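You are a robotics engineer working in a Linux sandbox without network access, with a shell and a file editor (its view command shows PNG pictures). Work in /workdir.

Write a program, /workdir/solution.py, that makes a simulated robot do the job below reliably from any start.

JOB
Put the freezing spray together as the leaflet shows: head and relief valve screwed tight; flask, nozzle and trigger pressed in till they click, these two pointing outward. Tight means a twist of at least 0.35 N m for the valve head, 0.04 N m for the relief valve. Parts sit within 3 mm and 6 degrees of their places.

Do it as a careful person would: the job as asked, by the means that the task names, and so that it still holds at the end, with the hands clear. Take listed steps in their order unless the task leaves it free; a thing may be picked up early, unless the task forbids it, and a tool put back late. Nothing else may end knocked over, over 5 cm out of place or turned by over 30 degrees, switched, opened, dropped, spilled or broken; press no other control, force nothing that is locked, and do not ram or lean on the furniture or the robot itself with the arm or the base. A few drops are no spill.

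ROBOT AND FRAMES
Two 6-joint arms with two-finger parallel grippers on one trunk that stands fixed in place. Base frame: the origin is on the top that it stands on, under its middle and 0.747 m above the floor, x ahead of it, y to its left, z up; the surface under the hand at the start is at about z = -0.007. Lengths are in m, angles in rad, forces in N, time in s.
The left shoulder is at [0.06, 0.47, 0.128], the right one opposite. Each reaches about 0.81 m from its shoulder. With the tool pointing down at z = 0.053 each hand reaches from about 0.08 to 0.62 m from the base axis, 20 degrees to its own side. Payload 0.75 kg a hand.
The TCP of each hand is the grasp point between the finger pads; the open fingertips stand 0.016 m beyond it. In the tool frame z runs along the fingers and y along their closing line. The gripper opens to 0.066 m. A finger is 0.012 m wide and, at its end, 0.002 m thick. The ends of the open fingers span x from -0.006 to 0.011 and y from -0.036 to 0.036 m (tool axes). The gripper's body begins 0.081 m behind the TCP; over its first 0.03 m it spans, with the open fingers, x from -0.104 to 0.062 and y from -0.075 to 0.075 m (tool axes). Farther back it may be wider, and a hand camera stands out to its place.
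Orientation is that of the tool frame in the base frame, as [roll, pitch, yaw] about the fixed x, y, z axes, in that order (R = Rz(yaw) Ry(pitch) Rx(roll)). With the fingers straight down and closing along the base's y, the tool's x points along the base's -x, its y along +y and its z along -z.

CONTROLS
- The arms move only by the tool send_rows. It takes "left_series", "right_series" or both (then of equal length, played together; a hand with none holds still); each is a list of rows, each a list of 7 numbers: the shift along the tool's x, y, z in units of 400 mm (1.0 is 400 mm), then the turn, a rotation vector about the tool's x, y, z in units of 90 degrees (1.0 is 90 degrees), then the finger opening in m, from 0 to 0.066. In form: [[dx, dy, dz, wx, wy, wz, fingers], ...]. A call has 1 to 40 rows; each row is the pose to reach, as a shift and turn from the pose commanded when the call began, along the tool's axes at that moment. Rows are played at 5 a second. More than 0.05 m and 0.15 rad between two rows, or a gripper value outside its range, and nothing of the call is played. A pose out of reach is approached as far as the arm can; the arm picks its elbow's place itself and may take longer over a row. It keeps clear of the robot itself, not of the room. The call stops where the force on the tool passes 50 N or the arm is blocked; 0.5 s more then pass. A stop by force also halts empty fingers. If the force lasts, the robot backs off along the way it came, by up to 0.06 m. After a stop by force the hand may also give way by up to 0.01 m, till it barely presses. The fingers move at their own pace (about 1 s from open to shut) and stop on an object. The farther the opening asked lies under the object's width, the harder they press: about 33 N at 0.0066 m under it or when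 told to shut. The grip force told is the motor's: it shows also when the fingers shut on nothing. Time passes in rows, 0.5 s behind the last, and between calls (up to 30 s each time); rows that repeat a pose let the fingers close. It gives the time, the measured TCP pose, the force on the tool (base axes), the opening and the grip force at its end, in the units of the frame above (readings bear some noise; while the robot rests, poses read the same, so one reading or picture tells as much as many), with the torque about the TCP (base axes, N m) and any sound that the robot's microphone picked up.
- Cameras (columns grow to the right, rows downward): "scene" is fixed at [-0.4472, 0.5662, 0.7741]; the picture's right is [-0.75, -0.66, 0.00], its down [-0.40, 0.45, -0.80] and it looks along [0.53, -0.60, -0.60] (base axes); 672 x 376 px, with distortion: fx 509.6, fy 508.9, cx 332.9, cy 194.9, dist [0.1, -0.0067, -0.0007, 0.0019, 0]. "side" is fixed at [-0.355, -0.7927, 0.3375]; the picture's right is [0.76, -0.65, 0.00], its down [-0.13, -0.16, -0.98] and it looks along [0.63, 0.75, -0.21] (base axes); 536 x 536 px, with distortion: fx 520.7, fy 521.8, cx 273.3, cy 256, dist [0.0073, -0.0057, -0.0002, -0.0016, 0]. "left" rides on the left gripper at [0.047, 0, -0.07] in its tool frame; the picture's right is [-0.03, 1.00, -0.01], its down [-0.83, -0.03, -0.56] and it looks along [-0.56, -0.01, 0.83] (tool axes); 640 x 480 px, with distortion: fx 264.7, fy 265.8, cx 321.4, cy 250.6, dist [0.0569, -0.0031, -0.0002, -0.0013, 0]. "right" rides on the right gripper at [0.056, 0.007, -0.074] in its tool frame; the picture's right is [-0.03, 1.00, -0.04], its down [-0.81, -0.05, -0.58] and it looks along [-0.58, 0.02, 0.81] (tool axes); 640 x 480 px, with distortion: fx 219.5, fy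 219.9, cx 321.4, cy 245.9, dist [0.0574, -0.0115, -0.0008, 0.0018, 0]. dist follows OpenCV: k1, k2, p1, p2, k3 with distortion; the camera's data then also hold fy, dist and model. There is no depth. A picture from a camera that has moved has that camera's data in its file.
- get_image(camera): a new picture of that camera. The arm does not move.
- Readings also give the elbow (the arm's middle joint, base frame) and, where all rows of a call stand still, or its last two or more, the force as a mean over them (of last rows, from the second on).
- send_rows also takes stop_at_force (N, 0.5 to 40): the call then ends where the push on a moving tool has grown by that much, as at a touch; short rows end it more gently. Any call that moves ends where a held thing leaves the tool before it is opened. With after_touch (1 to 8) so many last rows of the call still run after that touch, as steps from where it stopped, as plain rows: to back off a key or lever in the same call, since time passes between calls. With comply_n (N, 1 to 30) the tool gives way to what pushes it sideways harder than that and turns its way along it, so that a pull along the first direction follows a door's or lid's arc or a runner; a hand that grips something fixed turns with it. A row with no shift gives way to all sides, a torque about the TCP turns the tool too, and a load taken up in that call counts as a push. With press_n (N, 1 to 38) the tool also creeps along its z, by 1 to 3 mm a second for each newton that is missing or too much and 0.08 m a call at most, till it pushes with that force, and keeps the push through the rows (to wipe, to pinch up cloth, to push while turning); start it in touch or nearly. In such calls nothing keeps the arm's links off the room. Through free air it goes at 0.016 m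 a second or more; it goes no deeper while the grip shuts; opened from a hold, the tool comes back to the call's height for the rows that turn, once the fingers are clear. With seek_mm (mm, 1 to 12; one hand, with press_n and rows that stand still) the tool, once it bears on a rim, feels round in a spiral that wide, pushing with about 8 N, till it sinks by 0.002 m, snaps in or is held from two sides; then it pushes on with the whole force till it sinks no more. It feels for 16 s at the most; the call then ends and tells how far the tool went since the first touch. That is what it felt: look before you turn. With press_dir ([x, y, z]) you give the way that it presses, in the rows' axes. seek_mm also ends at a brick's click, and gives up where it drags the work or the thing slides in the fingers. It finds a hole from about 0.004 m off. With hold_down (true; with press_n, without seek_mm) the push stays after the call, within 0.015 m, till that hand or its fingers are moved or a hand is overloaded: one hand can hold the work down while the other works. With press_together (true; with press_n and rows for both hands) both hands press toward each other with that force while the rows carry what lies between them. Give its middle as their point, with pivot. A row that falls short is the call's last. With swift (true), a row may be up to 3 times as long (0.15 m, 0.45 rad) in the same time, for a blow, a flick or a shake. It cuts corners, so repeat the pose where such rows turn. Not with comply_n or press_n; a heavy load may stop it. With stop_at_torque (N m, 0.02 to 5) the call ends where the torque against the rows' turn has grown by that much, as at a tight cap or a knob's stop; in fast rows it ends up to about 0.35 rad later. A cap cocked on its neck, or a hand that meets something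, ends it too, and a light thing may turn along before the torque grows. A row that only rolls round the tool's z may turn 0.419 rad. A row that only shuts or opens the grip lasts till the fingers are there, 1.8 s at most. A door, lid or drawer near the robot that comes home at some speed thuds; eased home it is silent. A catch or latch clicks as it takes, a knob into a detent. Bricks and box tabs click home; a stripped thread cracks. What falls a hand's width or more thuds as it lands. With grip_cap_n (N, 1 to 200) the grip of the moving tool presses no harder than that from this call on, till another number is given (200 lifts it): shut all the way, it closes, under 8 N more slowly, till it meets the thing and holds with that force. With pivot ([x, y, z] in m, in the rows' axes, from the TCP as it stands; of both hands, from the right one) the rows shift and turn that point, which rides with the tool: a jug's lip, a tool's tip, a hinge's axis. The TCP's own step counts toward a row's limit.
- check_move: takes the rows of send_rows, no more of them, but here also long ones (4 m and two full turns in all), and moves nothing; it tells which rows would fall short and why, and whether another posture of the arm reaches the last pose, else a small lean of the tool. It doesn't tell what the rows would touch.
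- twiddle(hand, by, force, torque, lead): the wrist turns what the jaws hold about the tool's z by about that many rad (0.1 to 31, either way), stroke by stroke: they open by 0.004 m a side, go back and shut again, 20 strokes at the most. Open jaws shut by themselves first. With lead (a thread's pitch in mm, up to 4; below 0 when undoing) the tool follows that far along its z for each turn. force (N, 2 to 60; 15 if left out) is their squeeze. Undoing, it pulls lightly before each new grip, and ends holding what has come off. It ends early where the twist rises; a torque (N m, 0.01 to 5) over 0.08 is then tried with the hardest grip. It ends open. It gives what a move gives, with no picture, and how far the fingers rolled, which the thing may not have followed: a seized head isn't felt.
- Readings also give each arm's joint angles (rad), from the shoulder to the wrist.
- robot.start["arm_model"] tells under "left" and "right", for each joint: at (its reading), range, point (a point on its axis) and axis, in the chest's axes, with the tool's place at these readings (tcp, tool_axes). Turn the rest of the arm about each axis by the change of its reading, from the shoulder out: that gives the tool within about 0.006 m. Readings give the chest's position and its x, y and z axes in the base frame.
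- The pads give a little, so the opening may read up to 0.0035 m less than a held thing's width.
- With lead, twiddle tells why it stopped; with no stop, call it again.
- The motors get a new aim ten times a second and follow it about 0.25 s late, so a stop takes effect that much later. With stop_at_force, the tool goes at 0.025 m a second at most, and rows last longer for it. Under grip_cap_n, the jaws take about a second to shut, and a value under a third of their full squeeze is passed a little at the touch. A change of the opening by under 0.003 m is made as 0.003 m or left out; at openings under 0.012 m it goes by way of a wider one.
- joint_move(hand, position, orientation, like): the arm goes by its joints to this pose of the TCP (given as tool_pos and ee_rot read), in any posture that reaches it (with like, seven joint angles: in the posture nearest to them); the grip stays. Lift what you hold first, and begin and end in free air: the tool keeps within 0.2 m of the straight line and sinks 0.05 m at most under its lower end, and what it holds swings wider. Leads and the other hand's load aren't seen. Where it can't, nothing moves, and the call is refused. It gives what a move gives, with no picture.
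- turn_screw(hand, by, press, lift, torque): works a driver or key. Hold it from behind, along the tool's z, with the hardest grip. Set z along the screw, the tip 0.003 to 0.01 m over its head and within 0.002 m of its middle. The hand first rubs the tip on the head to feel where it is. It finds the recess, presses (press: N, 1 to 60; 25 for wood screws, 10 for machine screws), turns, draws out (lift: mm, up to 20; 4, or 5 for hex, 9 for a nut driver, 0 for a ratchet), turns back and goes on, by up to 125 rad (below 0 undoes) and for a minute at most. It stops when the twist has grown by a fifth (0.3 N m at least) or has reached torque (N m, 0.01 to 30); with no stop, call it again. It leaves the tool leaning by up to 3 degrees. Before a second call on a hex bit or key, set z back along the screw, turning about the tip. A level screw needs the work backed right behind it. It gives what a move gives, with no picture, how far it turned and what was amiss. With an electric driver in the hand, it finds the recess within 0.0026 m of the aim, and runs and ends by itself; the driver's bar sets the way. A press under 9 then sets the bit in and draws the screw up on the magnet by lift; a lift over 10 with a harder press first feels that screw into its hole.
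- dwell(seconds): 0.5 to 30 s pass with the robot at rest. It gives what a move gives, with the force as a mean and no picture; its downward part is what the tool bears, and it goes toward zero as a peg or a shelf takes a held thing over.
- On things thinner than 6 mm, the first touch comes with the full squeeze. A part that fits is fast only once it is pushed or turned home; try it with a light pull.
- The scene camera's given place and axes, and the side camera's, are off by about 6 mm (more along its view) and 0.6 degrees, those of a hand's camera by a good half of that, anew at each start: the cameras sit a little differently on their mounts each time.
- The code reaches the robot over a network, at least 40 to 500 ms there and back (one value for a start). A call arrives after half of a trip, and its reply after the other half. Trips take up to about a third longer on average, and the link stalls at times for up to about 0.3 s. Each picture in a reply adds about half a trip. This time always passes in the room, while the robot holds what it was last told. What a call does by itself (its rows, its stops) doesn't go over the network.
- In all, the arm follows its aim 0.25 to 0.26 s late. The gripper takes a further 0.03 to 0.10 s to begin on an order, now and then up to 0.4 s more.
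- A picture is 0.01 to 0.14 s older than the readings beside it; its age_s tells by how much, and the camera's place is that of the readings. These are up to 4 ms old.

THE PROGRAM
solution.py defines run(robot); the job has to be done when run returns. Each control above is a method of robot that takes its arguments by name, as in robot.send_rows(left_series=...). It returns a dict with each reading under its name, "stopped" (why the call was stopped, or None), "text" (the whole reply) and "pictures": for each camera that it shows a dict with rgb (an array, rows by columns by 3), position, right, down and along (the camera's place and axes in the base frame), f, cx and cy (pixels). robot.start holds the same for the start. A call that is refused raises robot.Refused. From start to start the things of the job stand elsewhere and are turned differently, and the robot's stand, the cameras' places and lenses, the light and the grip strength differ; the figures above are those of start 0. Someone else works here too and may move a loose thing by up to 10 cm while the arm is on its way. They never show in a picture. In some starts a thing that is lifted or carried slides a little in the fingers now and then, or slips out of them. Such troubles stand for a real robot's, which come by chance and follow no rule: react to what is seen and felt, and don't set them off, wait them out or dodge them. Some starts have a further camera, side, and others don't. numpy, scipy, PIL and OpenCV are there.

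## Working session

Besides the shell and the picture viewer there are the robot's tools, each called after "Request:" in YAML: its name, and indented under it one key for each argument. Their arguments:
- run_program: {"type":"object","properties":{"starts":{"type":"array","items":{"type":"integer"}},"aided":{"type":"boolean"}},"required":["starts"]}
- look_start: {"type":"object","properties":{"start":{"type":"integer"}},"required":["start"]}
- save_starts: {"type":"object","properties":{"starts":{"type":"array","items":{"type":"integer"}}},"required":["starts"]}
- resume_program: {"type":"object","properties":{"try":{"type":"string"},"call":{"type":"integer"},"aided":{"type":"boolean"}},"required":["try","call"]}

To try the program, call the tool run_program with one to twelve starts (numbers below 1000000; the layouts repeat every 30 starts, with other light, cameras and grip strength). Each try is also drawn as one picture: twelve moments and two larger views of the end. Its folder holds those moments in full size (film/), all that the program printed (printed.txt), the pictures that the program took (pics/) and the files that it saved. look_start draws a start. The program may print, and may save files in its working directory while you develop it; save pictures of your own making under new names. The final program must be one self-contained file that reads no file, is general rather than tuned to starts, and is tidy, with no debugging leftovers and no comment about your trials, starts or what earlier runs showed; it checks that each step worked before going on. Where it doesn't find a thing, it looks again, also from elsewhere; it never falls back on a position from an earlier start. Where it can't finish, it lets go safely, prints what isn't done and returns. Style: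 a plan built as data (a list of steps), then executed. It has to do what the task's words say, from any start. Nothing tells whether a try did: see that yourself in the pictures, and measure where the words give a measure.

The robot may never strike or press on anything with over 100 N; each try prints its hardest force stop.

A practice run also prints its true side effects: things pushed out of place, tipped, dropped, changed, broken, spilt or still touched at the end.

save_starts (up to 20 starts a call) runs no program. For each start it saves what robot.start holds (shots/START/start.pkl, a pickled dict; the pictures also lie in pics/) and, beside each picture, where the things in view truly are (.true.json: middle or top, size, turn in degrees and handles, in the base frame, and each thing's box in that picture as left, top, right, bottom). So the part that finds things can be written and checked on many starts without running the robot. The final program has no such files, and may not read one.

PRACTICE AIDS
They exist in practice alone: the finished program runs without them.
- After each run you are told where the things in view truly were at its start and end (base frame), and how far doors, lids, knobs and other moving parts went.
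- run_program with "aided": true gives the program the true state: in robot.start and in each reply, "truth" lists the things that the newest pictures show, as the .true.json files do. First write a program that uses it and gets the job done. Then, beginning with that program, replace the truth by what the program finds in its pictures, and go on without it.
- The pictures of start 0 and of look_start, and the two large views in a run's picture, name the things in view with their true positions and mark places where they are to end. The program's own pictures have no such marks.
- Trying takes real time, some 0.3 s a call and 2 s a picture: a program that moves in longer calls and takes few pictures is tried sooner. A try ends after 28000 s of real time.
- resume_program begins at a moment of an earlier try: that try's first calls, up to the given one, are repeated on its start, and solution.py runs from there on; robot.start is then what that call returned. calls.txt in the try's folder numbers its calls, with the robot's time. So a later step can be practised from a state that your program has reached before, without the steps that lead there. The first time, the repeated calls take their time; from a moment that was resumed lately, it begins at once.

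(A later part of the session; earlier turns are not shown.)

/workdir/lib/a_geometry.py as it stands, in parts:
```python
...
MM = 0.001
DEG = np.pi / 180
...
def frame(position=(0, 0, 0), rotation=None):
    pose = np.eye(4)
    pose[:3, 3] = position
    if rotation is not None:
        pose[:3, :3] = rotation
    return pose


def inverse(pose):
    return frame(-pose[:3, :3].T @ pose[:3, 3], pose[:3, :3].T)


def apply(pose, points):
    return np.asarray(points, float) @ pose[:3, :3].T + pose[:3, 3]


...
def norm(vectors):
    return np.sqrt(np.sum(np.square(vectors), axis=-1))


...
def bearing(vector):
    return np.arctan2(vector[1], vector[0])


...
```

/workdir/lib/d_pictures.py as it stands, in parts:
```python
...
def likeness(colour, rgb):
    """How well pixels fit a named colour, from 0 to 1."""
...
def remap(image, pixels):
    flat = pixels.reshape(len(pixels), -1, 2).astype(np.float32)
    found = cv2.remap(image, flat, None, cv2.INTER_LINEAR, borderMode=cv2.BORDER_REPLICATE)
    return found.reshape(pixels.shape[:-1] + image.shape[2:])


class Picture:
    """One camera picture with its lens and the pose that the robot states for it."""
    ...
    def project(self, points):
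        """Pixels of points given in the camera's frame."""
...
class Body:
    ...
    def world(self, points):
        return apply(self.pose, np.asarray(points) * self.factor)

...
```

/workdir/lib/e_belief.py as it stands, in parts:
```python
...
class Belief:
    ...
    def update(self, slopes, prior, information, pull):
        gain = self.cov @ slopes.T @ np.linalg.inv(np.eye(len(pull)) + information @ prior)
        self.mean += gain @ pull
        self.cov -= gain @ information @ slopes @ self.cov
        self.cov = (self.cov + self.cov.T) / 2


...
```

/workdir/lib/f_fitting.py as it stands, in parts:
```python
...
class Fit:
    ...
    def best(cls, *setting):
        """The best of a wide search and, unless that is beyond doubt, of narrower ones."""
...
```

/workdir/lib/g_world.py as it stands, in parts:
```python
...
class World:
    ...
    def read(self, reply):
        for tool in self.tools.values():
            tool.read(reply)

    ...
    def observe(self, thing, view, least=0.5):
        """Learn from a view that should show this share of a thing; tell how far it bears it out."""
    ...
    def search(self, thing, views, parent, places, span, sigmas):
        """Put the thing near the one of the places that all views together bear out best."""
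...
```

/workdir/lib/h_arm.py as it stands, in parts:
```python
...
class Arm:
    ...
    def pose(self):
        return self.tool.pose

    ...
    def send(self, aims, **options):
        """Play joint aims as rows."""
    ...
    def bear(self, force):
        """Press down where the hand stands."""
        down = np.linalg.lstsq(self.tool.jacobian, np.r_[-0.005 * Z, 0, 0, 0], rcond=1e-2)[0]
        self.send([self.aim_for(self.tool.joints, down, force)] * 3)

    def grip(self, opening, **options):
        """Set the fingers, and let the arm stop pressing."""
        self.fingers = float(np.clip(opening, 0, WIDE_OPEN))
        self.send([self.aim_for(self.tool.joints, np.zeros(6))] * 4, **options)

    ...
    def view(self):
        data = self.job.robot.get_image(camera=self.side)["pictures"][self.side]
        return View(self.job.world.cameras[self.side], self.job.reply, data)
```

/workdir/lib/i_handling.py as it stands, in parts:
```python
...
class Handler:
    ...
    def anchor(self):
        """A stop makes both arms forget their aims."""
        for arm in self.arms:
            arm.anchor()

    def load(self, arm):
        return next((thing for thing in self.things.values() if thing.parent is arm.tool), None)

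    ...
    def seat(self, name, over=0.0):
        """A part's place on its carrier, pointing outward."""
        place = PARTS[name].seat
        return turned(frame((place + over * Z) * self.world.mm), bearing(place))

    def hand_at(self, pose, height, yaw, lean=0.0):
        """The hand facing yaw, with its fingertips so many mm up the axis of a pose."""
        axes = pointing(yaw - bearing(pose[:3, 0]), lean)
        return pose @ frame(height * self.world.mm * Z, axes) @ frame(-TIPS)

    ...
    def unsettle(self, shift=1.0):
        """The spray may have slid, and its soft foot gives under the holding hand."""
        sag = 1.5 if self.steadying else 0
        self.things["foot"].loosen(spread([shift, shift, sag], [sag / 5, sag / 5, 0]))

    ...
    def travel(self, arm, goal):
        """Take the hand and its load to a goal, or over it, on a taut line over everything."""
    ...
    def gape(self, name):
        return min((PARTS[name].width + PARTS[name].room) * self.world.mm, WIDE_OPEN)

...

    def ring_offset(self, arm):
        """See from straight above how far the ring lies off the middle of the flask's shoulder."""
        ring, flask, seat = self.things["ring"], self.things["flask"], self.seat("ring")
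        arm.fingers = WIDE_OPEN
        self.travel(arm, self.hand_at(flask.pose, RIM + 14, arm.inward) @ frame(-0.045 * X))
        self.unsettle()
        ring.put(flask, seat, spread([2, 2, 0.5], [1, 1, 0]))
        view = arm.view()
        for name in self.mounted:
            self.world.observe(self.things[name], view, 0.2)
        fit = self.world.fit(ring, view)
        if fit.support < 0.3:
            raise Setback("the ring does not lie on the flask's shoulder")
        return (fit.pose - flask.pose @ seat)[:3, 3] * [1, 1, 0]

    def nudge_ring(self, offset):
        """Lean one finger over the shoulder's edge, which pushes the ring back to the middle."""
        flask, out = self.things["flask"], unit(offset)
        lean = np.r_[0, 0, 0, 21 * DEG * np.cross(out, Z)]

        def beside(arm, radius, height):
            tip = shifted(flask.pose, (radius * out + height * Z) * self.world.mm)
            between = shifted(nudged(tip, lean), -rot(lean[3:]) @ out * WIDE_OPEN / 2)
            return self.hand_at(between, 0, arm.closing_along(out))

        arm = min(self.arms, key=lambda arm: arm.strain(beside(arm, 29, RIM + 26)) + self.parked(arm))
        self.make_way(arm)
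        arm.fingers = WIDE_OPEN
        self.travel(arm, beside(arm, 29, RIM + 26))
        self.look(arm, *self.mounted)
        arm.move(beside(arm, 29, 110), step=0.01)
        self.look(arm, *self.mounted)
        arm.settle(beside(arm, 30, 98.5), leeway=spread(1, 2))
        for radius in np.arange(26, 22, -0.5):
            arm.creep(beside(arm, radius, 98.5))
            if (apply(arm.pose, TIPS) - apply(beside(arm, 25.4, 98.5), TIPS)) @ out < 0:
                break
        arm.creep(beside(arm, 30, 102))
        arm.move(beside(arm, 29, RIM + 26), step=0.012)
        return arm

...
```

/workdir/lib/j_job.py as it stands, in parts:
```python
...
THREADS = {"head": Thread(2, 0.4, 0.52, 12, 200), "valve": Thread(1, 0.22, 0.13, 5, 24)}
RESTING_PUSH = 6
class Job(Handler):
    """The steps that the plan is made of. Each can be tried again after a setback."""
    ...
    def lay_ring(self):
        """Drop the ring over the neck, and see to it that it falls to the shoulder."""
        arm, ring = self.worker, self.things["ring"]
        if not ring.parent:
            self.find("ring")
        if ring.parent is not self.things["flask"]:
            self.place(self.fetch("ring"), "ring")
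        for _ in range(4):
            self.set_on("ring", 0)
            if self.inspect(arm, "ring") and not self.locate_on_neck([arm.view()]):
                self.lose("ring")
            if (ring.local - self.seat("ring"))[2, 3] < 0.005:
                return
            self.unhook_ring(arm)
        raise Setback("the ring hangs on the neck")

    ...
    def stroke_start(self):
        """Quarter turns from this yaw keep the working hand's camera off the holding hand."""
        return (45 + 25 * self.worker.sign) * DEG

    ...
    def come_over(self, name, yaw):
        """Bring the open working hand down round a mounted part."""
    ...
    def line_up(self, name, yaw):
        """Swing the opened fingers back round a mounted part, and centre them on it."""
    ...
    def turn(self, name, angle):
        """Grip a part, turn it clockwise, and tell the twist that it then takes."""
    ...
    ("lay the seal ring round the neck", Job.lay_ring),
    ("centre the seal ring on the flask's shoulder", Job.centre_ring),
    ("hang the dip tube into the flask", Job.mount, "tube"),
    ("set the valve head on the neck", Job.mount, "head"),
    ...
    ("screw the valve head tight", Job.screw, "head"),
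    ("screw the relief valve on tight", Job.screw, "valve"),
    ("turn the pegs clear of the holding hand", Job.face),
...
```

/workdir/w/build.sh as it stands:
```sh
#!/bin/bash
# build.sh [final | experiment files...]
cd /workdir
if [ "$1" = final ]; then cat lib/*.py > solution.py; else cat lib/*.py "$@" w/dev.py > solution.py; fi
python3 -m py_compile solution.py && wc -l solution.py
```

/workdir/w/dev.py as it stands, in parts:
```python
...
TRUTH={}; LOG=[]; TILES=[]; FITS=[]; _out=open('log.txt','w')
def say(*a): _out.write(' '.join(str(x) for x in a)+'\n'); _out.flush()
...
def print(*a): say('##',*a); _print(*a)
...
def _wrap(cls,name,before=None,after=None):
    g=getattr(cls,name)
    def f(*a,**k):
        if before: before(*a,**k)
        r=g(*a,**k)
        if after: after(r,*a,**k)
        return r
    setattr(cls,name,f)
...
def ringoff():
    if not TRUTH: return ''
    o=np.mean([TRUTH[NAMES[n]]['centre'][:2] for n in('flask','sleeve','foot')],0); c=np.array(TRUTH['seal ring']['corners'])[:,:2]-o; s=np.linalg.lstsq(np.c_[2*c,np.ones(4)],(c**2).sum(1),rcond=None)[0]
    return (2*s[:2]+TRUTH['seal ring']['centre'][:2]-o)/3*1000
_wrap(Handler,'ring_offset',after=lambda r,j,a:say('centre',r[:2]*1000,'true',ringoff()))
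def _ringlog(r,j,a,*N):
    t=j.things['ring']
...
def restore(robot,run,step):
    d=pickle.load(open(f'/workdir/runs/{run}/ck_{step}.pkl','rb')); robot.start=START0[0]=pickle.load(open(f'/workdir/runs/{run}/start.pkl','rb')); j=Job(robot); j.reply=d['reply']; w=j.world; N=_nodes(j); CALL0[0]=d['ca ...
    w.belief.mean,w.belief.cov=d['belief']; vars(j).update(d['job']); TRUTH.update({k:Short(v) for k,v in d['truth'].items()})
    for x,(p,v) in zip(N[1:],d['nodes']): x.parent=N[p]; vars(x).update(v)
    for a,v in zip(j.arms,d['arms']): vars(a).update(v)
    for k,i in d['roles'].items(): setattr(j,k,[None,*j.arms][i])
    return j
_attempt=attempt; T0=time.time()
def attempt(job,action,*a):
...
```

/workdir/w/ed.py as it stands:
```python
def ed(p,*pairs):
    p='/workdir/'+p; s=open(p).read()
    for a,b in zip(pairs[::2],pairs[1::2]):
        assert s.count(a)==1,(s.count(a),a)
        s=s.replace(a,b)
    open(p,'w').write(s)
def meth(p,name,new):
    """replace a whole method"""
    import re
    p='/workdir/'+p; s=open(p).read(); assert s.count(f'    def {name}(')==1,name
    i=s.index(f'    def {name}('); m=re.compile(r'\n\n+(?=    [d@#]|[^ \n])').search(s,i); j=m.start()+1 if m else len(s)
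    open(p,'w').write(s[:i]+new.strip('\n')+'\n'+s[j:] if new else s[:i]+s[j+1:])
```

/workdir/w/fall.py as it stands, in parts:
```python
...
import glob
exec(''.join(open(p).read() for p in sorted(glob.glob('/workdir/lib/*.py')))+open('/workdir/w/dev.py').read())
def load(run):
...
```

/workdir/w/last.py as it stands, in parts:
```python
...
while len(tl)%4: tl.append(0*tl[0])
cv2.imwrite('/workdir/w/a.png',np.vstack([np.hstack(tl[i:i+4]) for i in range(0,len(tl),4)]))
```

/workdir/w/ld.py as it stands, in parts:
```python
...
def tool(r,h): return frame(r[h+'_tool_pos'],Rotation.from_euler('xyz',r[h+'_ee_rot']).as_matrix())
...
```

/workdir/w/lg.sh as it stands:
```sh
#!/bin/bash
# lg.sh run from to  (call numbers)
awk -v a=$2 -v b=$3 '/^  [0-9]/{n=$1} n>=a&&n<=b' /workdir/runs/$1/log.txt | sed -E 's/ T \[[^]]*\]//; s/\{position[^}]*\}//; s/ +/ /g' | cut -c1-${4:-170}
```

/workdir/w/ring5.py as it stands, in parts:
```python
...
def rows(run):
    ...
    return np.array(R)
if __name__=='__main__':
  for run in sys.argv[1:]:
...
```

```bash
cd /workdir
python3 - <<'E'
s=open('/workdir/w/dev.py').read()
s=s.replace("_attempt=attempt;","""def resume(robot,prefix):
    import glob
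    J=lambda r:np.r_[r['left_joint angles'],r['right_joint angles']]
    p=min(glob.glob(f'/workdir/runs/{prefix}*/ck_*.pkl'),key=lambda p:norm(J(pickle.load(open(p,'rb'))['reply'])-J(robot.start)))
    say('resumed',p); return restore(robot,p.split('/')[-2],p.split('ck_')[-1][:-4])
_attempt=attempt;""")
open('/workdir/w/dev.py','w').write(s)
E
cat > w/x4.py <<'E'

def rstate():
    t,f,h=TRUTH['seal ring'],TRUTH['spray flask'],TRUTH['valve head']
    o=np.array(h['centre'][:2])*.6+.4*np.array(f['centre'][:2])
    c=(np.array(t['corners'])[:,:2]-o)*1000; s=np.linalg.lstsq(np.c_[2*c,np.ones(4)],(c**2).sum(1),rcond=None)[0]
    e=(s[:2]+2*(t['centre'][:2]-o)*1000)/3
    return norm(e),bearing(e)/DEG,h['yaw']-f['yaw']
def run(robot):
    j=resume(robot,'078'); j.anchor(); a=j.worker; j.holder.bear(12)
    y0=rstate()[2]
    def st(): e,b,y=rstate(); return f'{(y-y0+180)%360-180:.0f}:{e:.1f}@{b:.0f}'
    out=[st()]
    j.line_up('head',j.stroke_start()-100*DEG); j.turn('head',0); a.bear(12); j.turn('head',-20*DEG); a.bear(0); out.append(st())
    def go(angle,step):
        sense=np.sign(a.tool.jacobian[3:,5]@a.pose[:3,2])*np.eye(6)[5]
        a.send([a.aim+sense*s for s in (*np.linspace(0,angle*DEG,int(abs(angle*DEG)/step)+2)[1:],angle*DEG)])
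    go(12,.33); out.append(st()); print(*out)
    for step in(.33,.1):
        for th in(30,60,90,120):
            out=[f's{step} {th}']
            for _ in range(3 if step>.2 else 2):
                go(-th,.33); out.append(st()); go(th,step); out.append(st()+' |')
            print(*out)
E
w/build.sh w/x4.py; grep -E "^== 10" runs/078_start{130,133,135}/log.txt
```

```text
2198 solution.py
runs/078_start130/log.txt:== 10 screw valve call 485 real 1924 k 0.968
runs/078_start133/log.txt:== 10 screw valve call 405 real 1133 k 0.968
runs/078_start135/log.txt:== 10 screw valve call 422 real 1297 k 0.962
```

Request:
resume_program:
  try: "078_start133"
  call: 405
  aided: true

```text
start 133: the program ran to its end; ended at 676 s after 50 calls; force stops 0; side effects: w cryo grip is still touched; w cryo head is still touched; picture: runs/079_start133/film.png
truly, at the start (base frame, m): spray foot middle [0.183, 0.085, 0.01], turned -84.0 degrees; insulating sleeve middle [0.104, 0.341, 0.034], turned -92.0 degrees; seal ring middle [0.183, -0.14, 0.015]; dip tube middle [0.23, -0.192, 0.06], turned -83.0 degrees; spray flask middle [0.21, 0.269, 0.059], turned -88.0 degrees; valve head middle [0.045, 0.274, 0.021], turned -45.0 degrees; relief valve middle [0.159, -0.197, 0.02], turned -85.0 degrees; spray nozzle middle [0.105, -0.283, 0.045], turned -46.0 degrees; spray trigger middle [0.172, -0.293, 0.04], turned 60.0 degrees; leaflet middle [0.411, 0.169, 0.13], turned -85.0 degrees; spray parts stand middle [0.173, -0.215, 0.048], turned -120.0 degrees; drying beads tub middle [0.55, -0.467, 0.043], turned -58.0 degrees
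truly, at the end (base frame, m): spray foot middle [0.116, -0.02, 0.01], turned -55.0 degrees; insulating sleeve middle [0.116, -0.02, 0.059], turned -152.0 degrees; seal ring middle [0.118, -0.017, 0.109]; dip tube middle [0.116, -0.019, 0.09], turned -99.0 degrees; spray flask middle [0.116, -0.02, 0.067], turned -98.0 degrees; valve head middle [0.116, -0.019, 0.134], turned 133.0 degrees; relief valve middle [0.157, -0.2, 0.02], turned -85.0 degrees; spray nozzle middle [0.102, -0.287, 0.045], turned -49.0 degrees; spray trigger middle [0.169, -0.295, 0.04], turned 60.0 degrees; spray parts stand middle [0.171, -0.216, 0.048], turned -121.0 degrees; leaflet middle [0.411, 0.169, 0.13], turned -85.0 degrees
0:3.5@-103 19:3.7@-93 8:3.0@-115
s0.33 30 36:2.2@-67 8:3.5@-120 | 36:1.4@-115 8:2.0@-117 | 35:1.0@-111 8:1.8@178 |
s0.33 60 65:2.1@86 8:3.5@99 | 66:2.1@93 8:3.9@71 | 66:2.9@130 8:3.2@18 |
s0.33 90 96:2.8@1 8:2.9@-71 | 96:1.4@-36 7:1.7@-6 | 96:2.0@1 8:2.1@-62 |
s0.33 120 126:3.3@-126 10:3.7@-142 | 128:1.0@-165 10:4.6@156 | 128:2.1@175 10:3.3@123 |
s0.1 30 37:2.1@103 9:2.8@95 | 38:3.8@99 10:3.8@105 |
s0.1 60 68:3.4@120 10:2.3@27 | 69:2.9@49 11:3.2@46 |
s0.1 90 99:2.1@22 11:3.0@-39 | 99:2.5@-46 11:2.6@-44 |
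s0.1 120 128:2.4@-113 10:1.1@-98 | 128:2.2@114 9:3.1@42 |
51 calls, 698 s, cpu 1 s
```

```bash
cd /workdir
sed -n 1,75p lib/d_pictures.py
```

```text
# ---------------------------------------------------------------- pictures

def ramp(value, low, high):
    return np.clip((value - low) / (high - low), 0, 1)


def likeness(colour, rgb):
    """How well pixels fit a named colour, from 0 to 1."""
    r, g, b = np.moveaxis(np.log(rgb + 8), -1, 0)
    light = ramp(rgb.max(-1), 35, 70)
    return {
        "black": lambda: ramp(rgb.max(-1), 125, 85),
        "blue": lambda: ramp(b - r, 0.3, 0.55),
        "red": lambda: ramp(r - g, 0.3, 0.55),
        "orange": lambda: ramp(r - g, 0.18, 0.33) * ramp(r - b, 0.4, 0.65),
        "green": lambda: ramp(g - r, 0.15, 0.35),
        "brass": lambda: ramp(g - b, 0.15, 0.36) * ramp(r - g, 0.55, 0.38),
        "steel": lambda: light,
        "mirror": lambda: light,
        "white": lambda: light,
    }[colour]()


def remap(image, pixels):
    flat = pixels.reshape(len(pixels), -1, 2).astype(np.float32)
    found = cv2.remap(image, flat, None, cv2.INTER_LINEAR, borderMode=cv2.BORDER_REPLICATE)
    return found.reshape(pixels.shape[:-1] + image.shape[2:])


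class Picture:
    """One camera picture with its lens and the pose that the robot states for it."""

    def __init__(self, data, cast=1.0):
        self.rgb = cv2.GaussianBlur(np.divide(data["rgb"], cast, dtype=np.float32), (0, 0), 0.7)
        self.size = np.array(self.rgb.shape[1::-1])
        axes = np.array([data["right"], data["down"], data["along"]]).T
        self.stated = frame(data["position"], Rotation.from_matrix(axes).as_matrix())
        self.focal = np.array([data["f"], data.get("fy", data["f"])])
        self.centre = np.array([data["cx"], data["cy"]])
        self.dist = data.get("dist", np.zeros(5))

    def project(self, points):
        """Pixels of points given in the camera's frame."""
        k1, k2, p1, p2, k3 = self.dist
        x, y = np.moveaxis(points[..., :2] / np.maximum(points[..., 2:], 1e-4), -1, 0)
        r2 = np.minimum(x * x + y * y, 3.5)
        radial = 1 + r2 * (k1 + r2 * (k2 + r2 * k3))
        xy, xx, yy = (np.clip(v, -3.5, 3.5) for v in (x * y, x * x, y * y))
        bent = np.stack([x * radial + 2 * p1 * xy + p2 * (r2 + 2 * xx),
                         y * radial + 2 * p2 * xy + p1 * (r2 + 2 * yy)], -1)
        return bent * self.focal + self.centre

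    def contains(self, pixels, margin=4):
        return np.all((pixels > margin) & (pixels < self.size - 1 - margin), axis=-1)

    @cached_property
    def edges(self):
        """How clear an edge each pixel lies on, for each of eight directions."""
        gx, gy = (cv2.transform(cv2.Sobel(self.rgb, -1, i, 1 - i, scale=1 / 8), np.eye(3) - 0.13)
                  for i in (1, 0))
        xx, xy, yy = (np.einsum("ijk,ijk->ij", u, v) for u, v in ((gx, gx), (gx, gy), (gy, gy)))
        angle = np.arange(8, dtype=np.float32)[:, None, None] * (np.pi / 4)
        slope = np.sqrt(abs((xx + yy) / 2 + (xx - yy) / 2 * np.cos(angle) + xy * np.sin(angle)))
        slope = np.maximum(slope - 1.5 * np.roll(slope, 4, 0), 0)
        return (255 * slope ** 2 / (slope ** 2 + 9)).astype(np.uint8)

    @lru_cache(maxsize=8)
    def edge_maps(self, colour):
        """The edges beside this colour with their directions stacked, in ever halved sizes."""
        near = cv2.dilate(likeness(colour, self.rgb), np.ones((5, 5)))
        maps = [np.vstack(self.edges * near).astype(np.uint8)]
        for _ in range(4):
            maps.append(cv2.pyrDown(cv2.dilate(maps[-1], np.ones((3, 3))) // 2 + maps[-1] // 2))
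```

```bash
cd /workdir && mkdir -p old/v078 && cp lib/*.py old/v078/ && python3 - <<'E'
import sys; sys.path.insert(0,'w')
from ed import *
meth('lib/i_handling.py','ring_offset','')
meth('lib/i_handling.py','nudge_ring','')
meth('lib/j_job.py','centre_ring','')
ed('lib/j_job.py','''            if (ring.local - self.seat("ring"))[2, 3] < 0.005:
                return
''','''            if (ring.local - self.seat("ring"))[2, 3] < 0.005:
                self.mounted.append("ring")
                return
''','''    ("centre the seal ring on the flask's shoulder", Job.centre_ring),
''','',
'''    ("screw the relief valve on tight"''','''    ("see that the head has not squeezed the seal ring out", Job.seat_ring),
    ("screw the relief valve on tight"''')
meth('lib/j_job.py','tighten','''
    def tighten(self, name, yaw, ease=0.0):
        """Bear down with both hands, turn a seated part in small steps, and tell if it is tight."""
        arm, thread = self.worker, THREADS[name]
        self.line_up(name, yaw)
        self.turn(name, 0)
        self.holder.bear(max(thread.push, RESTING_PUSH))
        arm.bear(thread.push)
        if ease:
            self.turn(name, -ease)
            self.turn(name, ease - 8 * DEG)
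        tight = any(self.turn(name, 2 * DEG) > thread.tight for _ in range(20))
        self.holder.bear(RESTING_PUSH)
        arm.grip(self.gape(name), grip_cap_n=200)
        return tight

    def seat_ring(self):
        pass
''')
ed('w/dev.py',"_wrap(Handler,'ring_offset',after=lambda r,j,a:say('centre',r[:2]*1000,'true',ringoff()))\n","""def rstate():
    if not TRUTH: return 0,0,0
    t,f,h=TRUTH['seal ring'],TRUTH['spray flask'],TRUTH['valve head']
    o=np.array(h['centre'][:2])*.6+.4*np.array(f['centre'][:2])
    c=(np.array(t['corners'])[:,:2]-o)*1000; s=np.linalg.lstsq(np.c_[2*c,np.ones(4)],(c**2).sum(1),rcond=None)[0]
    e=(s[:2]+2*(t['centre'][:2]-o)*1000)/3
    return round(float(norm(e)),1),round(bearing(e)/DEG),h['yaw']-f['yaw']
""")
E
cat > w/x4.py <<'E'

def run(robot):
    j=resume(robot,'078'); j.anchor(); a=j.worker; j.holder.bear(RESTING_PUSH); head=j.things['head']; D=[]
    def shot(arm,kind,n):
        v=arm.view(); j.unsettle()
        for m in j.mounted:
            if m!='ring': j.world.observe(j.things[m],v,.2)
        D.append(dict(n=n,kind=kind,rgb=v.picture.rgb.astype(np.float16),pic={k:x for k,x in vars(v.picture).items() if k in('size','focal','centre','dist')},cam=v.camera.pose,head=head.pose,flask=j.things['flask'].pose,scale=j.world.scale,truth=rstate(),tool=arm.pose,T={k:dict(x) for k,x in TRUTH.items()}))
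        pickle.dump(D,open('ringviews.pkl','wb')); return rstate()
    for n in range(9):
        out=[shot(a,'low',n)]
        if n<2: shot(j.holder,'holder',n)
        for k in range(3):
            yaw=a.inward+a.sign*(150-120*k)*DEG
            j.travel(a,j.hand_at(head.pose,58,yaw)@frame(.025*X)); out.append(shot(a,k,n))
        print(n,*out)
        yaw=j.stroke_start()-40*DEG
        j.come_over('head',yaw); j.tighten('head',yaw,38*DEG)
E
w/build.sh w/x4.py
```

```text
2155 solution.py
```

Request:
resume_program:
  try: "078_start133"
  call: 405
  aided: true

```text
start 133: the program ran to its end; ended at 1085 s after 307 calls; force stops 0; side effects: w cryo grip is still touched; picture: runs/080_start133/film.png
truly, at the start (base frame, m): spray foot middle [0.183, 0.085, 0.01], turned -84.0 degrees; insulating sleeve middle [0.104, 0.341, 0.034], turned -92.0 degrees; seal ring middle [0.183, -0.14, 0.015]; dip tube middle [0.23, -0.192, 0.06], turned -83.0 degrees; spray flask middle [0.21, 0.269, 0.059], turned -88.0 degrees; valve head middle [0.045, 0.274, 0.021], turned -45.0 degrees; relief valve middle [0.159, -0.197, 0.02], turned -85.0 degrees; spray nozzle middle [0.105, -0.283, 0.045], turned -46.0 degrees; spray trigger middle [0.172, -0.293, 0.04], turned 60.0 degrees; leaflet middle [0.411, 0.169, 0.13], turned -85.0 degrees; spray parts stand middle [0.173, -0.215, 0.048], turned -120.0 degrees; drying beads tub middle [0.55, -0.467, 0.043], turned -58.0 degrees
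truly, at the end (base frame, m): spray foot middle [0.116, -0.042, 0.01], turned -63.0 degrees; insulating sleeve middle [0.115, -0.044, 0.059], turned -151.0 degrees; seal ring middle [0.114, -0.043, 0.109]; spray flask middle [0.116, -0.043, 0.067], turned -107.0 degrees; valve head middle [0.116, -0.043, 0.135], turned 114.0 degrees; relief valve middle [0.157, -0.2, 0.02], turned -85.0 degrees; spray nozzle middle [0.102, -0.287, 0.045], turned -49.0 degrees; spray trigger middle [0.169, -0.295, 0.04], turned 60.0 degrees; spray parts stand middle [0.171, -0.216, 0.048], turned -121.0 degrees; leaflet middle [0.411, 0.169, 0.13], turned -85.0 degrees
0 (3.3, -122, 222.0) (3.0, -118, 221.0) (2.5, -107, 221.0) (3.1, -103, 221.0)
1 (1.3, -81, 223.0) (1.4, -45, 224.0) (1.4, -45, 224.0) (1.1, -16, 225.0)
2 (3.2, -105, 223.0) (2.2, -97, 224.0) (3.1, -93, 225.0) (3.2, -95, 225.0)
3 (1.2, -82, 221.0) (2.0, -83, 221.0) (2.2, -86, 221.0) (2.2, -86, 221.0)
4 (2.3, -66, 222.0) (3.0, -71, 223.0) (3.1, -72, 223.0) (3.1, -69, 223.0)
5 (1.9, -40, 224.0) (2.3, -34, 224.0) (2.3, -67, 224.0) (1.6, -60, 224.0)
6 (1.5, -55, 224.0) (2.3, -63, 226.0) (1.5, -55, 226.0) (2.3, -63, 226.0)
7 (2.3, -117, 223.0) (3.0, -110, 223.0) (2.4, -116, 223.0) (2.4, -116, 223.0)
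8 (3.1, -137, 223.0) (2.5, -152, 225.0) (3.0, -138, 225.0) (2.5, -153, 225.0)
308 calls, 2062 s, cpu 53 s
```

```bash
cd /workdir && export OMP_NUM_THREADS=1 OPENBLAS_NUM_THREADS=1; cat > w/rv.py <<'E'
import pickle,sys,glob
exec(''.join(open(p).read() for p in sorted(glob.glob('/workdir/lib/*.py'))))
np.set_printoptions(precision=1,suppress=True,linewidth=220)
def load(run):
    D=pickle.load(open(f'/workdir/runs/{run}/ringviews.pkl','rb'))
    for d in D:
        p=Picture.__new__(Picture); vars(p).update(d['pic']); p.rgb=d['rgb'].astype(np.float32); d['p']=p
    return D
if __name__=='__main__':
    D=load(sys.argv[1]); rows=[]
    for n in map(int,sys.argv[2:]):
        row=[]
        for d in sorted([d for d in D if d['n']==n],key=lambda d:d['kind']=='holder'):
            m=apply(inverse(d['cam']),d['head'][:3,3]); c=d['p'].project(m); s=240/(d['p'].focal[0]*.1/m[2])
            im=cv2.warpAffine(d['p'].rgb[...,::-1].clip(0,255).astype(np.uint8),np.array([[s,0,120-s*c[0]],[0,s,120-s*c[1]]]),(240,240),flags=cv2.INTER_CUBIC)
            az=bearing((d['cam']-d['head'])[:3,3])/DEG
            cv2.putText(im,f"{d['kind']} az{az:.0f} {d['truth'][:2]}",(2,12),0,.4,(0,255,255),1); row.append(im)
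        while len(row)<5: row.append(0*row[0])
        rows.append(np.hstack(row))
    cv2.imwrite('/workdir/w/a.png',np.vstack(rows))
E
python3 w/rv.py 080_start133 0 1 2 3
```

```text
(no output)
```

View /workdir/w/a.png

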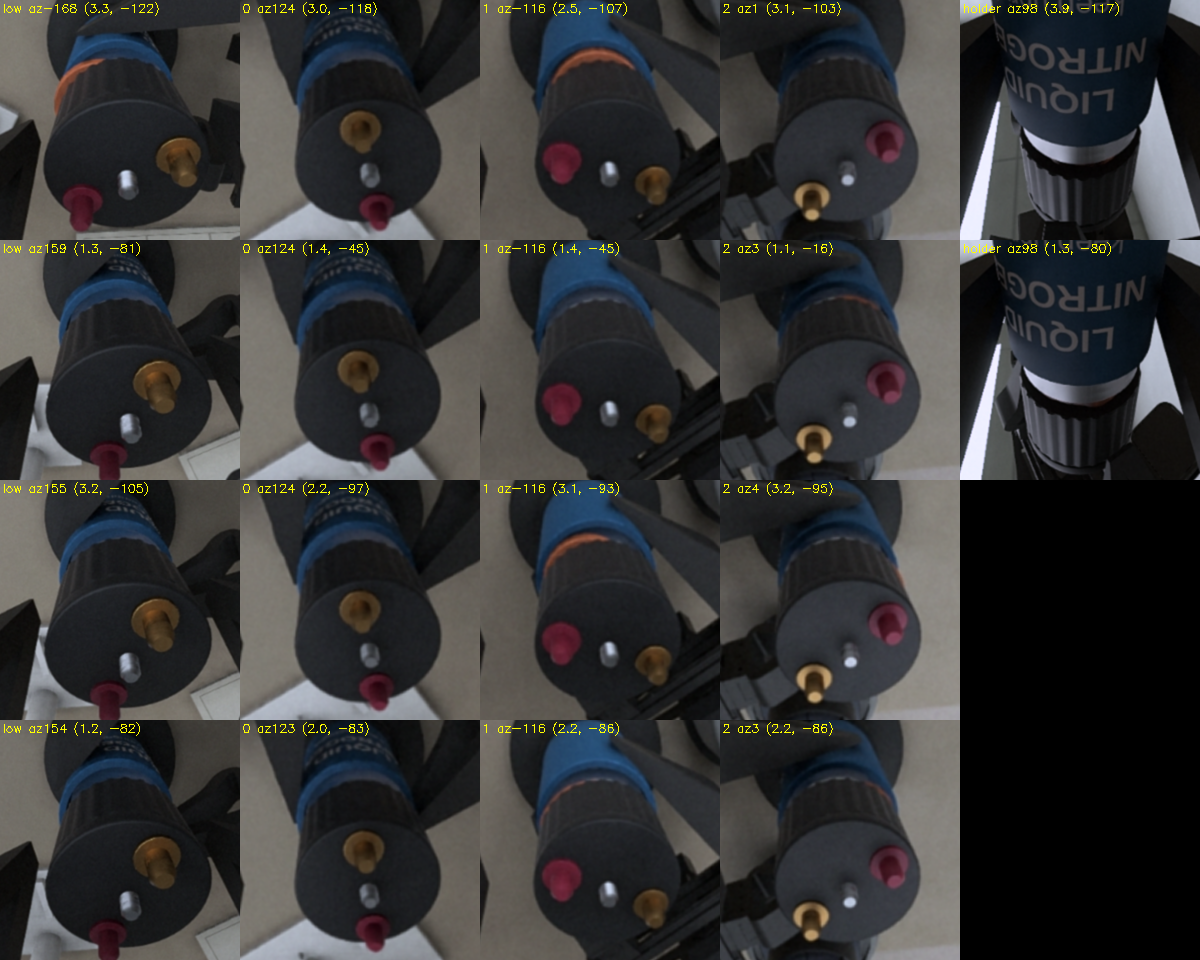

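```bash
cd /workdir && export OMP_NUM_THREADS=1 OPENBLAS_NUM_THREADS=1; cat > w/rv2.py <<'E'
import sys; sys.path.insert(0,'/workdir/w')
from rv import *
for run in sys.argv[1:]:
  D=load(run)
  for n in sorted({d['n'] for d in D}):
    out=[]; tr=[]
    for d in D:
        if d['n']!=n or d['kind'] in('holder','low'): continue
        eye=bearing((d['cam']-d['head'])[:3,3]); az=eye+np.arange(-64,65,4)*DEG; r=np.arange(23,31,.25)
        pts=d['head'][:3,3]+(r[None,:,None]*np.c_[np.cos(az),np.sin(az),0*az][:,None]-3*Z)*d['scale']*MM
        rgb=remap(d['p'].rgb,d['p'].project(apply(inverse(d['cam']),pts)))
        w=likeness('orange',rgb).sum(1)*.25
        out.append((w.sum()*4*DEG*26,w.max())); tr.append(d['truth'][0]); T=d['T']
        raw=np.subtract(T['seal ring']['centre'],T['valve head']['centre'])[:2]*1000
    print(n,f'true {np.mean(tr):.1f} raw {norm(raw):.1f} area {sum(o[0] for o in out):.0f} width {max(o[1] for o in out):.1f}',np.array(T['spray foot']['centre'])*1000)
E
python3 w/rv2.py 080_start133; w/lg.sh 080_start133 440 476 140 | grep -v "^ fit"
```

```text
0 true 2.9 raw 3.2 area 110 width 4.7 [115. -19.   9.]
1 true 1.3 raw 1.0 area 1 width 0.3 [116. -23.  10.]
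2 true 2.8 raw 3.0 area 71 width 3.7 [116. -25.  10.]
3 true 2.1 raw 2.0 area 0 width 0.0 [116. -26.  10.]
4 true 3.1 raw 3.2 area 50 width 2.5 [115. -28.   9.]
5 true 2.1 raw 1.4 area 10 width 1.8 [116. -31.  10.]
6 true 2.0 raw 2.2 area 4 width 0.6 [116. -34.  10.]
7 true 2.6 raw 2.2 area 56 width 2.5 [115. -37.   9.]
8 true 2.7 raw 2.2 area 24 width 1.5 [116. -41.   9.]
 440 t634.6 {right: 2, grip_cap_n: 200} [117. -22.5 133.4] F [1.0, 0.0, 14.6] op48.8 g31.8
turn head 2: 46 hold 14 head[0. 0. 0.3]y-139t0 <foot [0.116, -0.021, 0.008] y-52.0 t0 z[-0.005, 0.021]>
 441 t635.6 {right: 2, grip_cap_n: 200} [116.5 -22.4 133.3] F [1.7, 2.2, 13.7] op48.6 g31.2
turn head 2: 54 hold 13 head[0. 0. 0.3]y-139t0 <foot [0.116, -0.021, 0.008] y-53.0 t0 z[-0.005, 0.021]>
 442 t636.8 {left: 3} [116.8 -21.9 64.2] F [-1.3, 16.0, 6.9] op50.1 g32.7
 443 t638.2 {right: 4, grip_cap_n: 200} [116.5 -22.9 129.5] F [1.8, 9.9, -1.5] op65.6 g0.0
 446 t642.4 {right: 7} [113.9 -24. 177.6] F [-0.2, -3.3, -10.8] op65.6 g0.1
 447 t645.2 {right: 11} [106.3 -6.1 178.5] F [-1.8, -23.0, -8.5] op65.6 g0.0
 449 t651.4 {right: 23} [107.3 -43.4 179.3] F [1.3, 21.5, 4.9] op65.6 g0.2
 451 t653.7 {right: 3} [107.1 -44.4 179.4] F [-0.1, -2.6, -10.3] op65.6 g0.0
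 452 t658.7 {right: 22} [138.2 -24.7 181.4] F [-3.9, -20.7, -8.6] op65.6 g0.1
## 1 (1.3, -81, 223.0) (1.4, -45, 224.0) (1.4, -45, 224.0) (1.1, -16, 225.0)
 454 t667.0 {right: 34} [117.1 -25. 187.1] F [2.2, 12.4, 0.5] op65.6 g0.0
 456 t669.0 {right: 3} [117.2 -26.4 169.6] F [0.3, 5.9, 8.0] op65.6 g0.0
 457 t670.1 {right: 2} [118.3 -25.4 168.2] F [2.7, 9.8, 3.2] op65.6 g0.1
 458 t671.1 {right: 2} [118.2 -26. 168. ] F [2.2, 9.3, -2.2] op65.6 g0.2
 459 t672.1 {right: 2} [117.7 -25.1 168.4] F [-0.2, -3.1, -8.0] op65.6 g0.0
 460 t673.2 {right: 2} [117.8 -25.1 169.3] F [1.5, 10.3, -2.6] op65.6 g0.0
 462 t675.8 {right: 6} [118.1 -25.7 140.8] F [-0.1, 4.6, 8.3] op65.6 g0.1
 464 t678.1 {right: 2} [118.2 -25.5 137.2] F [-0.2, -10.8, -1.3] op65.6 g0.1
 465 t680.2 {right: 4, grip_cap_n: 200} [118.1 -24.7 137.1] F [0.6, 4.1, 8.7] op48.8 g33.2
turn head 0: -4 hold 11 head[ 0. 0. -0.7]y-135t0 <foot [0.116, -0.023, 0.01] y-53.0 t0 z[-0.002, 0.023]>
 466 t681.5 {left: 3} [117. -24.3 64.7] F [-1.1, 17.4, 10.6] op49.9 g32.6
 467 t682.7 {right: 3} [118.2 -25.5 134.6] F [0.5, 3.5, 17.0] op48.8 g32.7
 468 t684.2 {right: 4, grip_cap_n: 200} [117.9 -25.6 134.9] F [-1.4, -0.7, 17.0] op48.8 g32.9
turn head -38: -12 hold 11 head[0. 0. 0.3]y-98t0 <foot [0.116, -0.023, 0.008] y-53.0 t0 z[-0.005, 0.021]>
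 469 t685.4 {right: 3, grip_cap_n: 200} [118. -25.5 134.8] F [2.5, 8.4, 19.1] op48.8 g33.0
turn head 30: 20 hold 10 head[ 0. 0. -0.7]y-125t0 <foot [0.116, -0.024, 0.008] y-53.0 t0 z[-0.005, 0.021]>
 470 t686.4 {right: 2, grip_cap_n: 200} [118. -25.5 134.8] F [0.1, -3.5, 15.6] op48.8 g32.3
turn head 2: 20 hold 12 head[ 0. 0. -0.7]y-127t0 <foot [0.116, -0.024, 0.008] y-53.0 t0 z[-0.005, 0.021]>
 471 t687.5 {right: 2, grip_cap_n: 200} [118. -25.5 134.8] F [0.1, -4.5, 14.5] op48.8 g32.4
turn head 2: 24 hold 11 head[ 0. 0. -0.7]y-129t0 <foot [0.116, -0.024, 0.008] y-53.0 t0 z[-0.005, 0.021]>
 472 t688.5 {right: 2, grip_cap_n: 200} [118. -25.5 134.8] F [0.1, -7.6, 11.8] op48.8 g32.7
turn head 2: 31 hold 11 head[ 0. 0. -0.7]y-131t0 <foot [0.116, -0.024, 0.008] y-53.0 t0 z[-0.005, 0.021]>
 473 t689.5 {right: 2, grip_cap_n: 200} [118. -25.5 134.8] F [-0.4, -8.7, 13.5] op48.6 g32.8
turn head 2: 27 hold 12 head[ 0. 0. -0.7]y-133t0 <foot [0.116, -0.024, 0.008] y-53.0 t0 z[-0.005, 0.021]>
 474 t690.5 {right: 2, grip_cap_n: 200} [118. -25.6 134.8] F [0.3, -12.7, 11.7] op48.6 g32.8
turn head 2: 29 hold 11 head[-1. -0.1 -0.7]y-135t0 <foot [0.116, -0.024, 0.008] y-53.0 t0 z[-0.005, 0.021]>
 475 t691.5 {right: 2, grip_cap_n: 200} [118.1 -25.6 134.8] F [-0.4, -11.8, 11.1] op48.6 g32.9
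turn head 2: 26 hold 10 head[-1. -0.1 -0.7]y-137t0 <foot [0.116, -0.024, 0.008] y-53.0 t0 z[-0.005, 0.021]>
 476 t692.6 {right: 2, grip_cap_n: 200} [118.1 -25.6 134.8] F [-0.1, -7.8, 10.8] op48.6 g33.3
turn head 2: 37 hold 11 head[-1. -0.1 -0.7]y-139t0 <foot [0.116, -0.024, 0.008] y-54.0 t0 z[-0.005, 0.021]>
```

```bash
cd /workdir && export OMP_NUM_THREADS=1 OPENBLAS_NUM_THREADS=1; w/lg.sh 078_start134 459 466 330 | grep -v "^ fit"; python3 - <<'E'
import pickle,glob,numpy as np,re
np.set_printoptions(precision=0,suppress=True,linewidth=200)
from scipy.spatial.transform import Rotation
seen=set()
for p in sorted(glob.glob('runs/0[4-7]*/log.txt')):
    s=open(p).read()
    if 'would meet' not in s: continue
    L=pickle.load(open(p.replace('.txt','.pkl'),'rb')); last=None
    for i,r in enumerate(L):
        if 'would meet' in r.get('text',''):
            h='left' if 'left_series' in r['kw'] else 'right'; P=np.array(r[h+'_tool_pos'])*1000
            if last is not None and np.linalg.norm(P-last)<25: continue
            last=P; R=Rotation.from_euler('xyz',r[h+'_ee_rot']).as_matrix()
            print(p.split('/')[1],i,h,P,'z',R[:,2]*100,'x',R[:,0]*100,re.search(r'would meet ([^)]*)',r['text'])[1][:50])
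E
```

```text
 459 t708.7 {left: 2} [78.8 38.3 80.2] F [-1.5, 0.2, -9.9] op65.3 g0.1
 460 t709.9 {left: 2} [79.6 38.3 80.3] F [-2.1, -0.6, -8.4] op65.3 g0.1
 462 t712.9 {left: 8} [ 87.7 -16.3 78.9] F [-2.4, 10.8, 5.7] op65.3 g0.1
 463 t713.9 {left: 2} [ 87.8 -16.3 77.4] F [0.7, 2.8, -2.3] op65.3 g0.1 left hand out of reach, approached as far as the arm can: row 1 (row 1: the arm would meet the robot's body; short by 0.004 m and 0.0 rad)
 464 t714.8 joint_movel {} [ 87.7 -16.3 76.6] F [-0.9, -7.2, -12.6] op65.3 g0.2
 465 t715.7 joint_mover {} [ 179.5 -379.6 212.5] F [3.4, 1.3, 6.2] op66.0 g0.0
 466 t716.7 {left: 2} [ 87.6 -16.4 78.3] F [1.1, -6.1, -1.7] op65.3 g0.0 left hand out of reach, approached as far as the arm can: row 1 (row 1: the arm would meet the robot's body; short by 0.005 m and 0.0 rad)
043_start26 113 left [195. 392.  94.] z [   1.    2. -100.] x [  3. 100.   2.] the robot's body; short by 0.006 m and 0.0 radTraceback (most recent call last):
  File "<stdin>", line 11, in <module>
KeyError: 'left_tool_pos'
```

```bash
cd /workdir && export OMP_NUM_THREADS=1 OPENBLAS_NUM_THREADS=1; python3 - <<'E'
import pickle,glob,numpy as np,re
np.set_printoptions(precision=0,suppress=True,linewidth=200)
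from scipy.spatial.transform import Rotation
ok=[]
for p in sorted(glob.glob('runs/0[4-8]*/log.pkl')):
    L=pickle.load(open(p,'rb')); last=None; best=None
    for i,r in enumerate(L):
        if 'left_tool_pos' not in r or not r['kw']: continue
        h='left' if 'left_series' in r['kw'] else 'right'; P=np.array(r[h+'_tool_pos'])*1000; R=Rotation.from_euler('xyz',r[h+'_ee_rot']).as_matrix()
        rail=P+np.linspace([0,-55,-100],[0,55,-100],23)@R.T; d=np.hypot(*rail[:,:2].T).min()
        if 'would meet' in r.get('text',''):
            if last is not None and np.linalg.norm(P-last)<25: continue
            last=P
            print(p.split('/')[1],i,h,P,'z',R[:,2]*100,'x',R[:,0]*100,f'rail {d:.0f}',re.search(r'would meet ([^)]*)',r['text'])[1][:40])
        elif R[2,2]>-.3 and 'hand' not in r['kw'] and(best is None or d<best[0]): best=(round(d),p.split('/')[1],h[0],P.round().tolist())
    if best: ok.append(best)
print(*sorted(ok)[:8],sep='\n')
E
```

```text
043_start26 113 left [195. 392.  94.] z [   1.    2. -100.] x [  3. 100.   2.] rail 415 the robot's body; short by 0.006 m and 0
078_start134 212 left [107. -17. 137.] z [ 20. -36. -91.] x [92. 38.  5.] rail 88 the robot's body; short by 0.011 m and 0
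078_start134 463 left [ 88. -16.  77.] z [   2. -100.   -5.] x [   1.    5. -100.] rail 88 the robot's body; short by 0.004 m and 0
(67, '080_start133', 'l', [117.0, -45.0, 68.0])
(76, '078_start131', 'l', [120.0, -39.0, 65.0])
(85, '078_start133', 'l', [114.0, -24.0, 63.0])
(87, '078_start134', 'l', [88.0, -16.0, 78.0])
(88, '078_start130', 'l', [119.0, -22.0, 58.0])
(90, '079_start133', 'l', [117.0, -18.0, 64.0])
(93, '043_start22', 'l', [128.0, -15.0, 68.0])
(95, '043_start28', 'r', [134.0, 16.0, 72.0])
```

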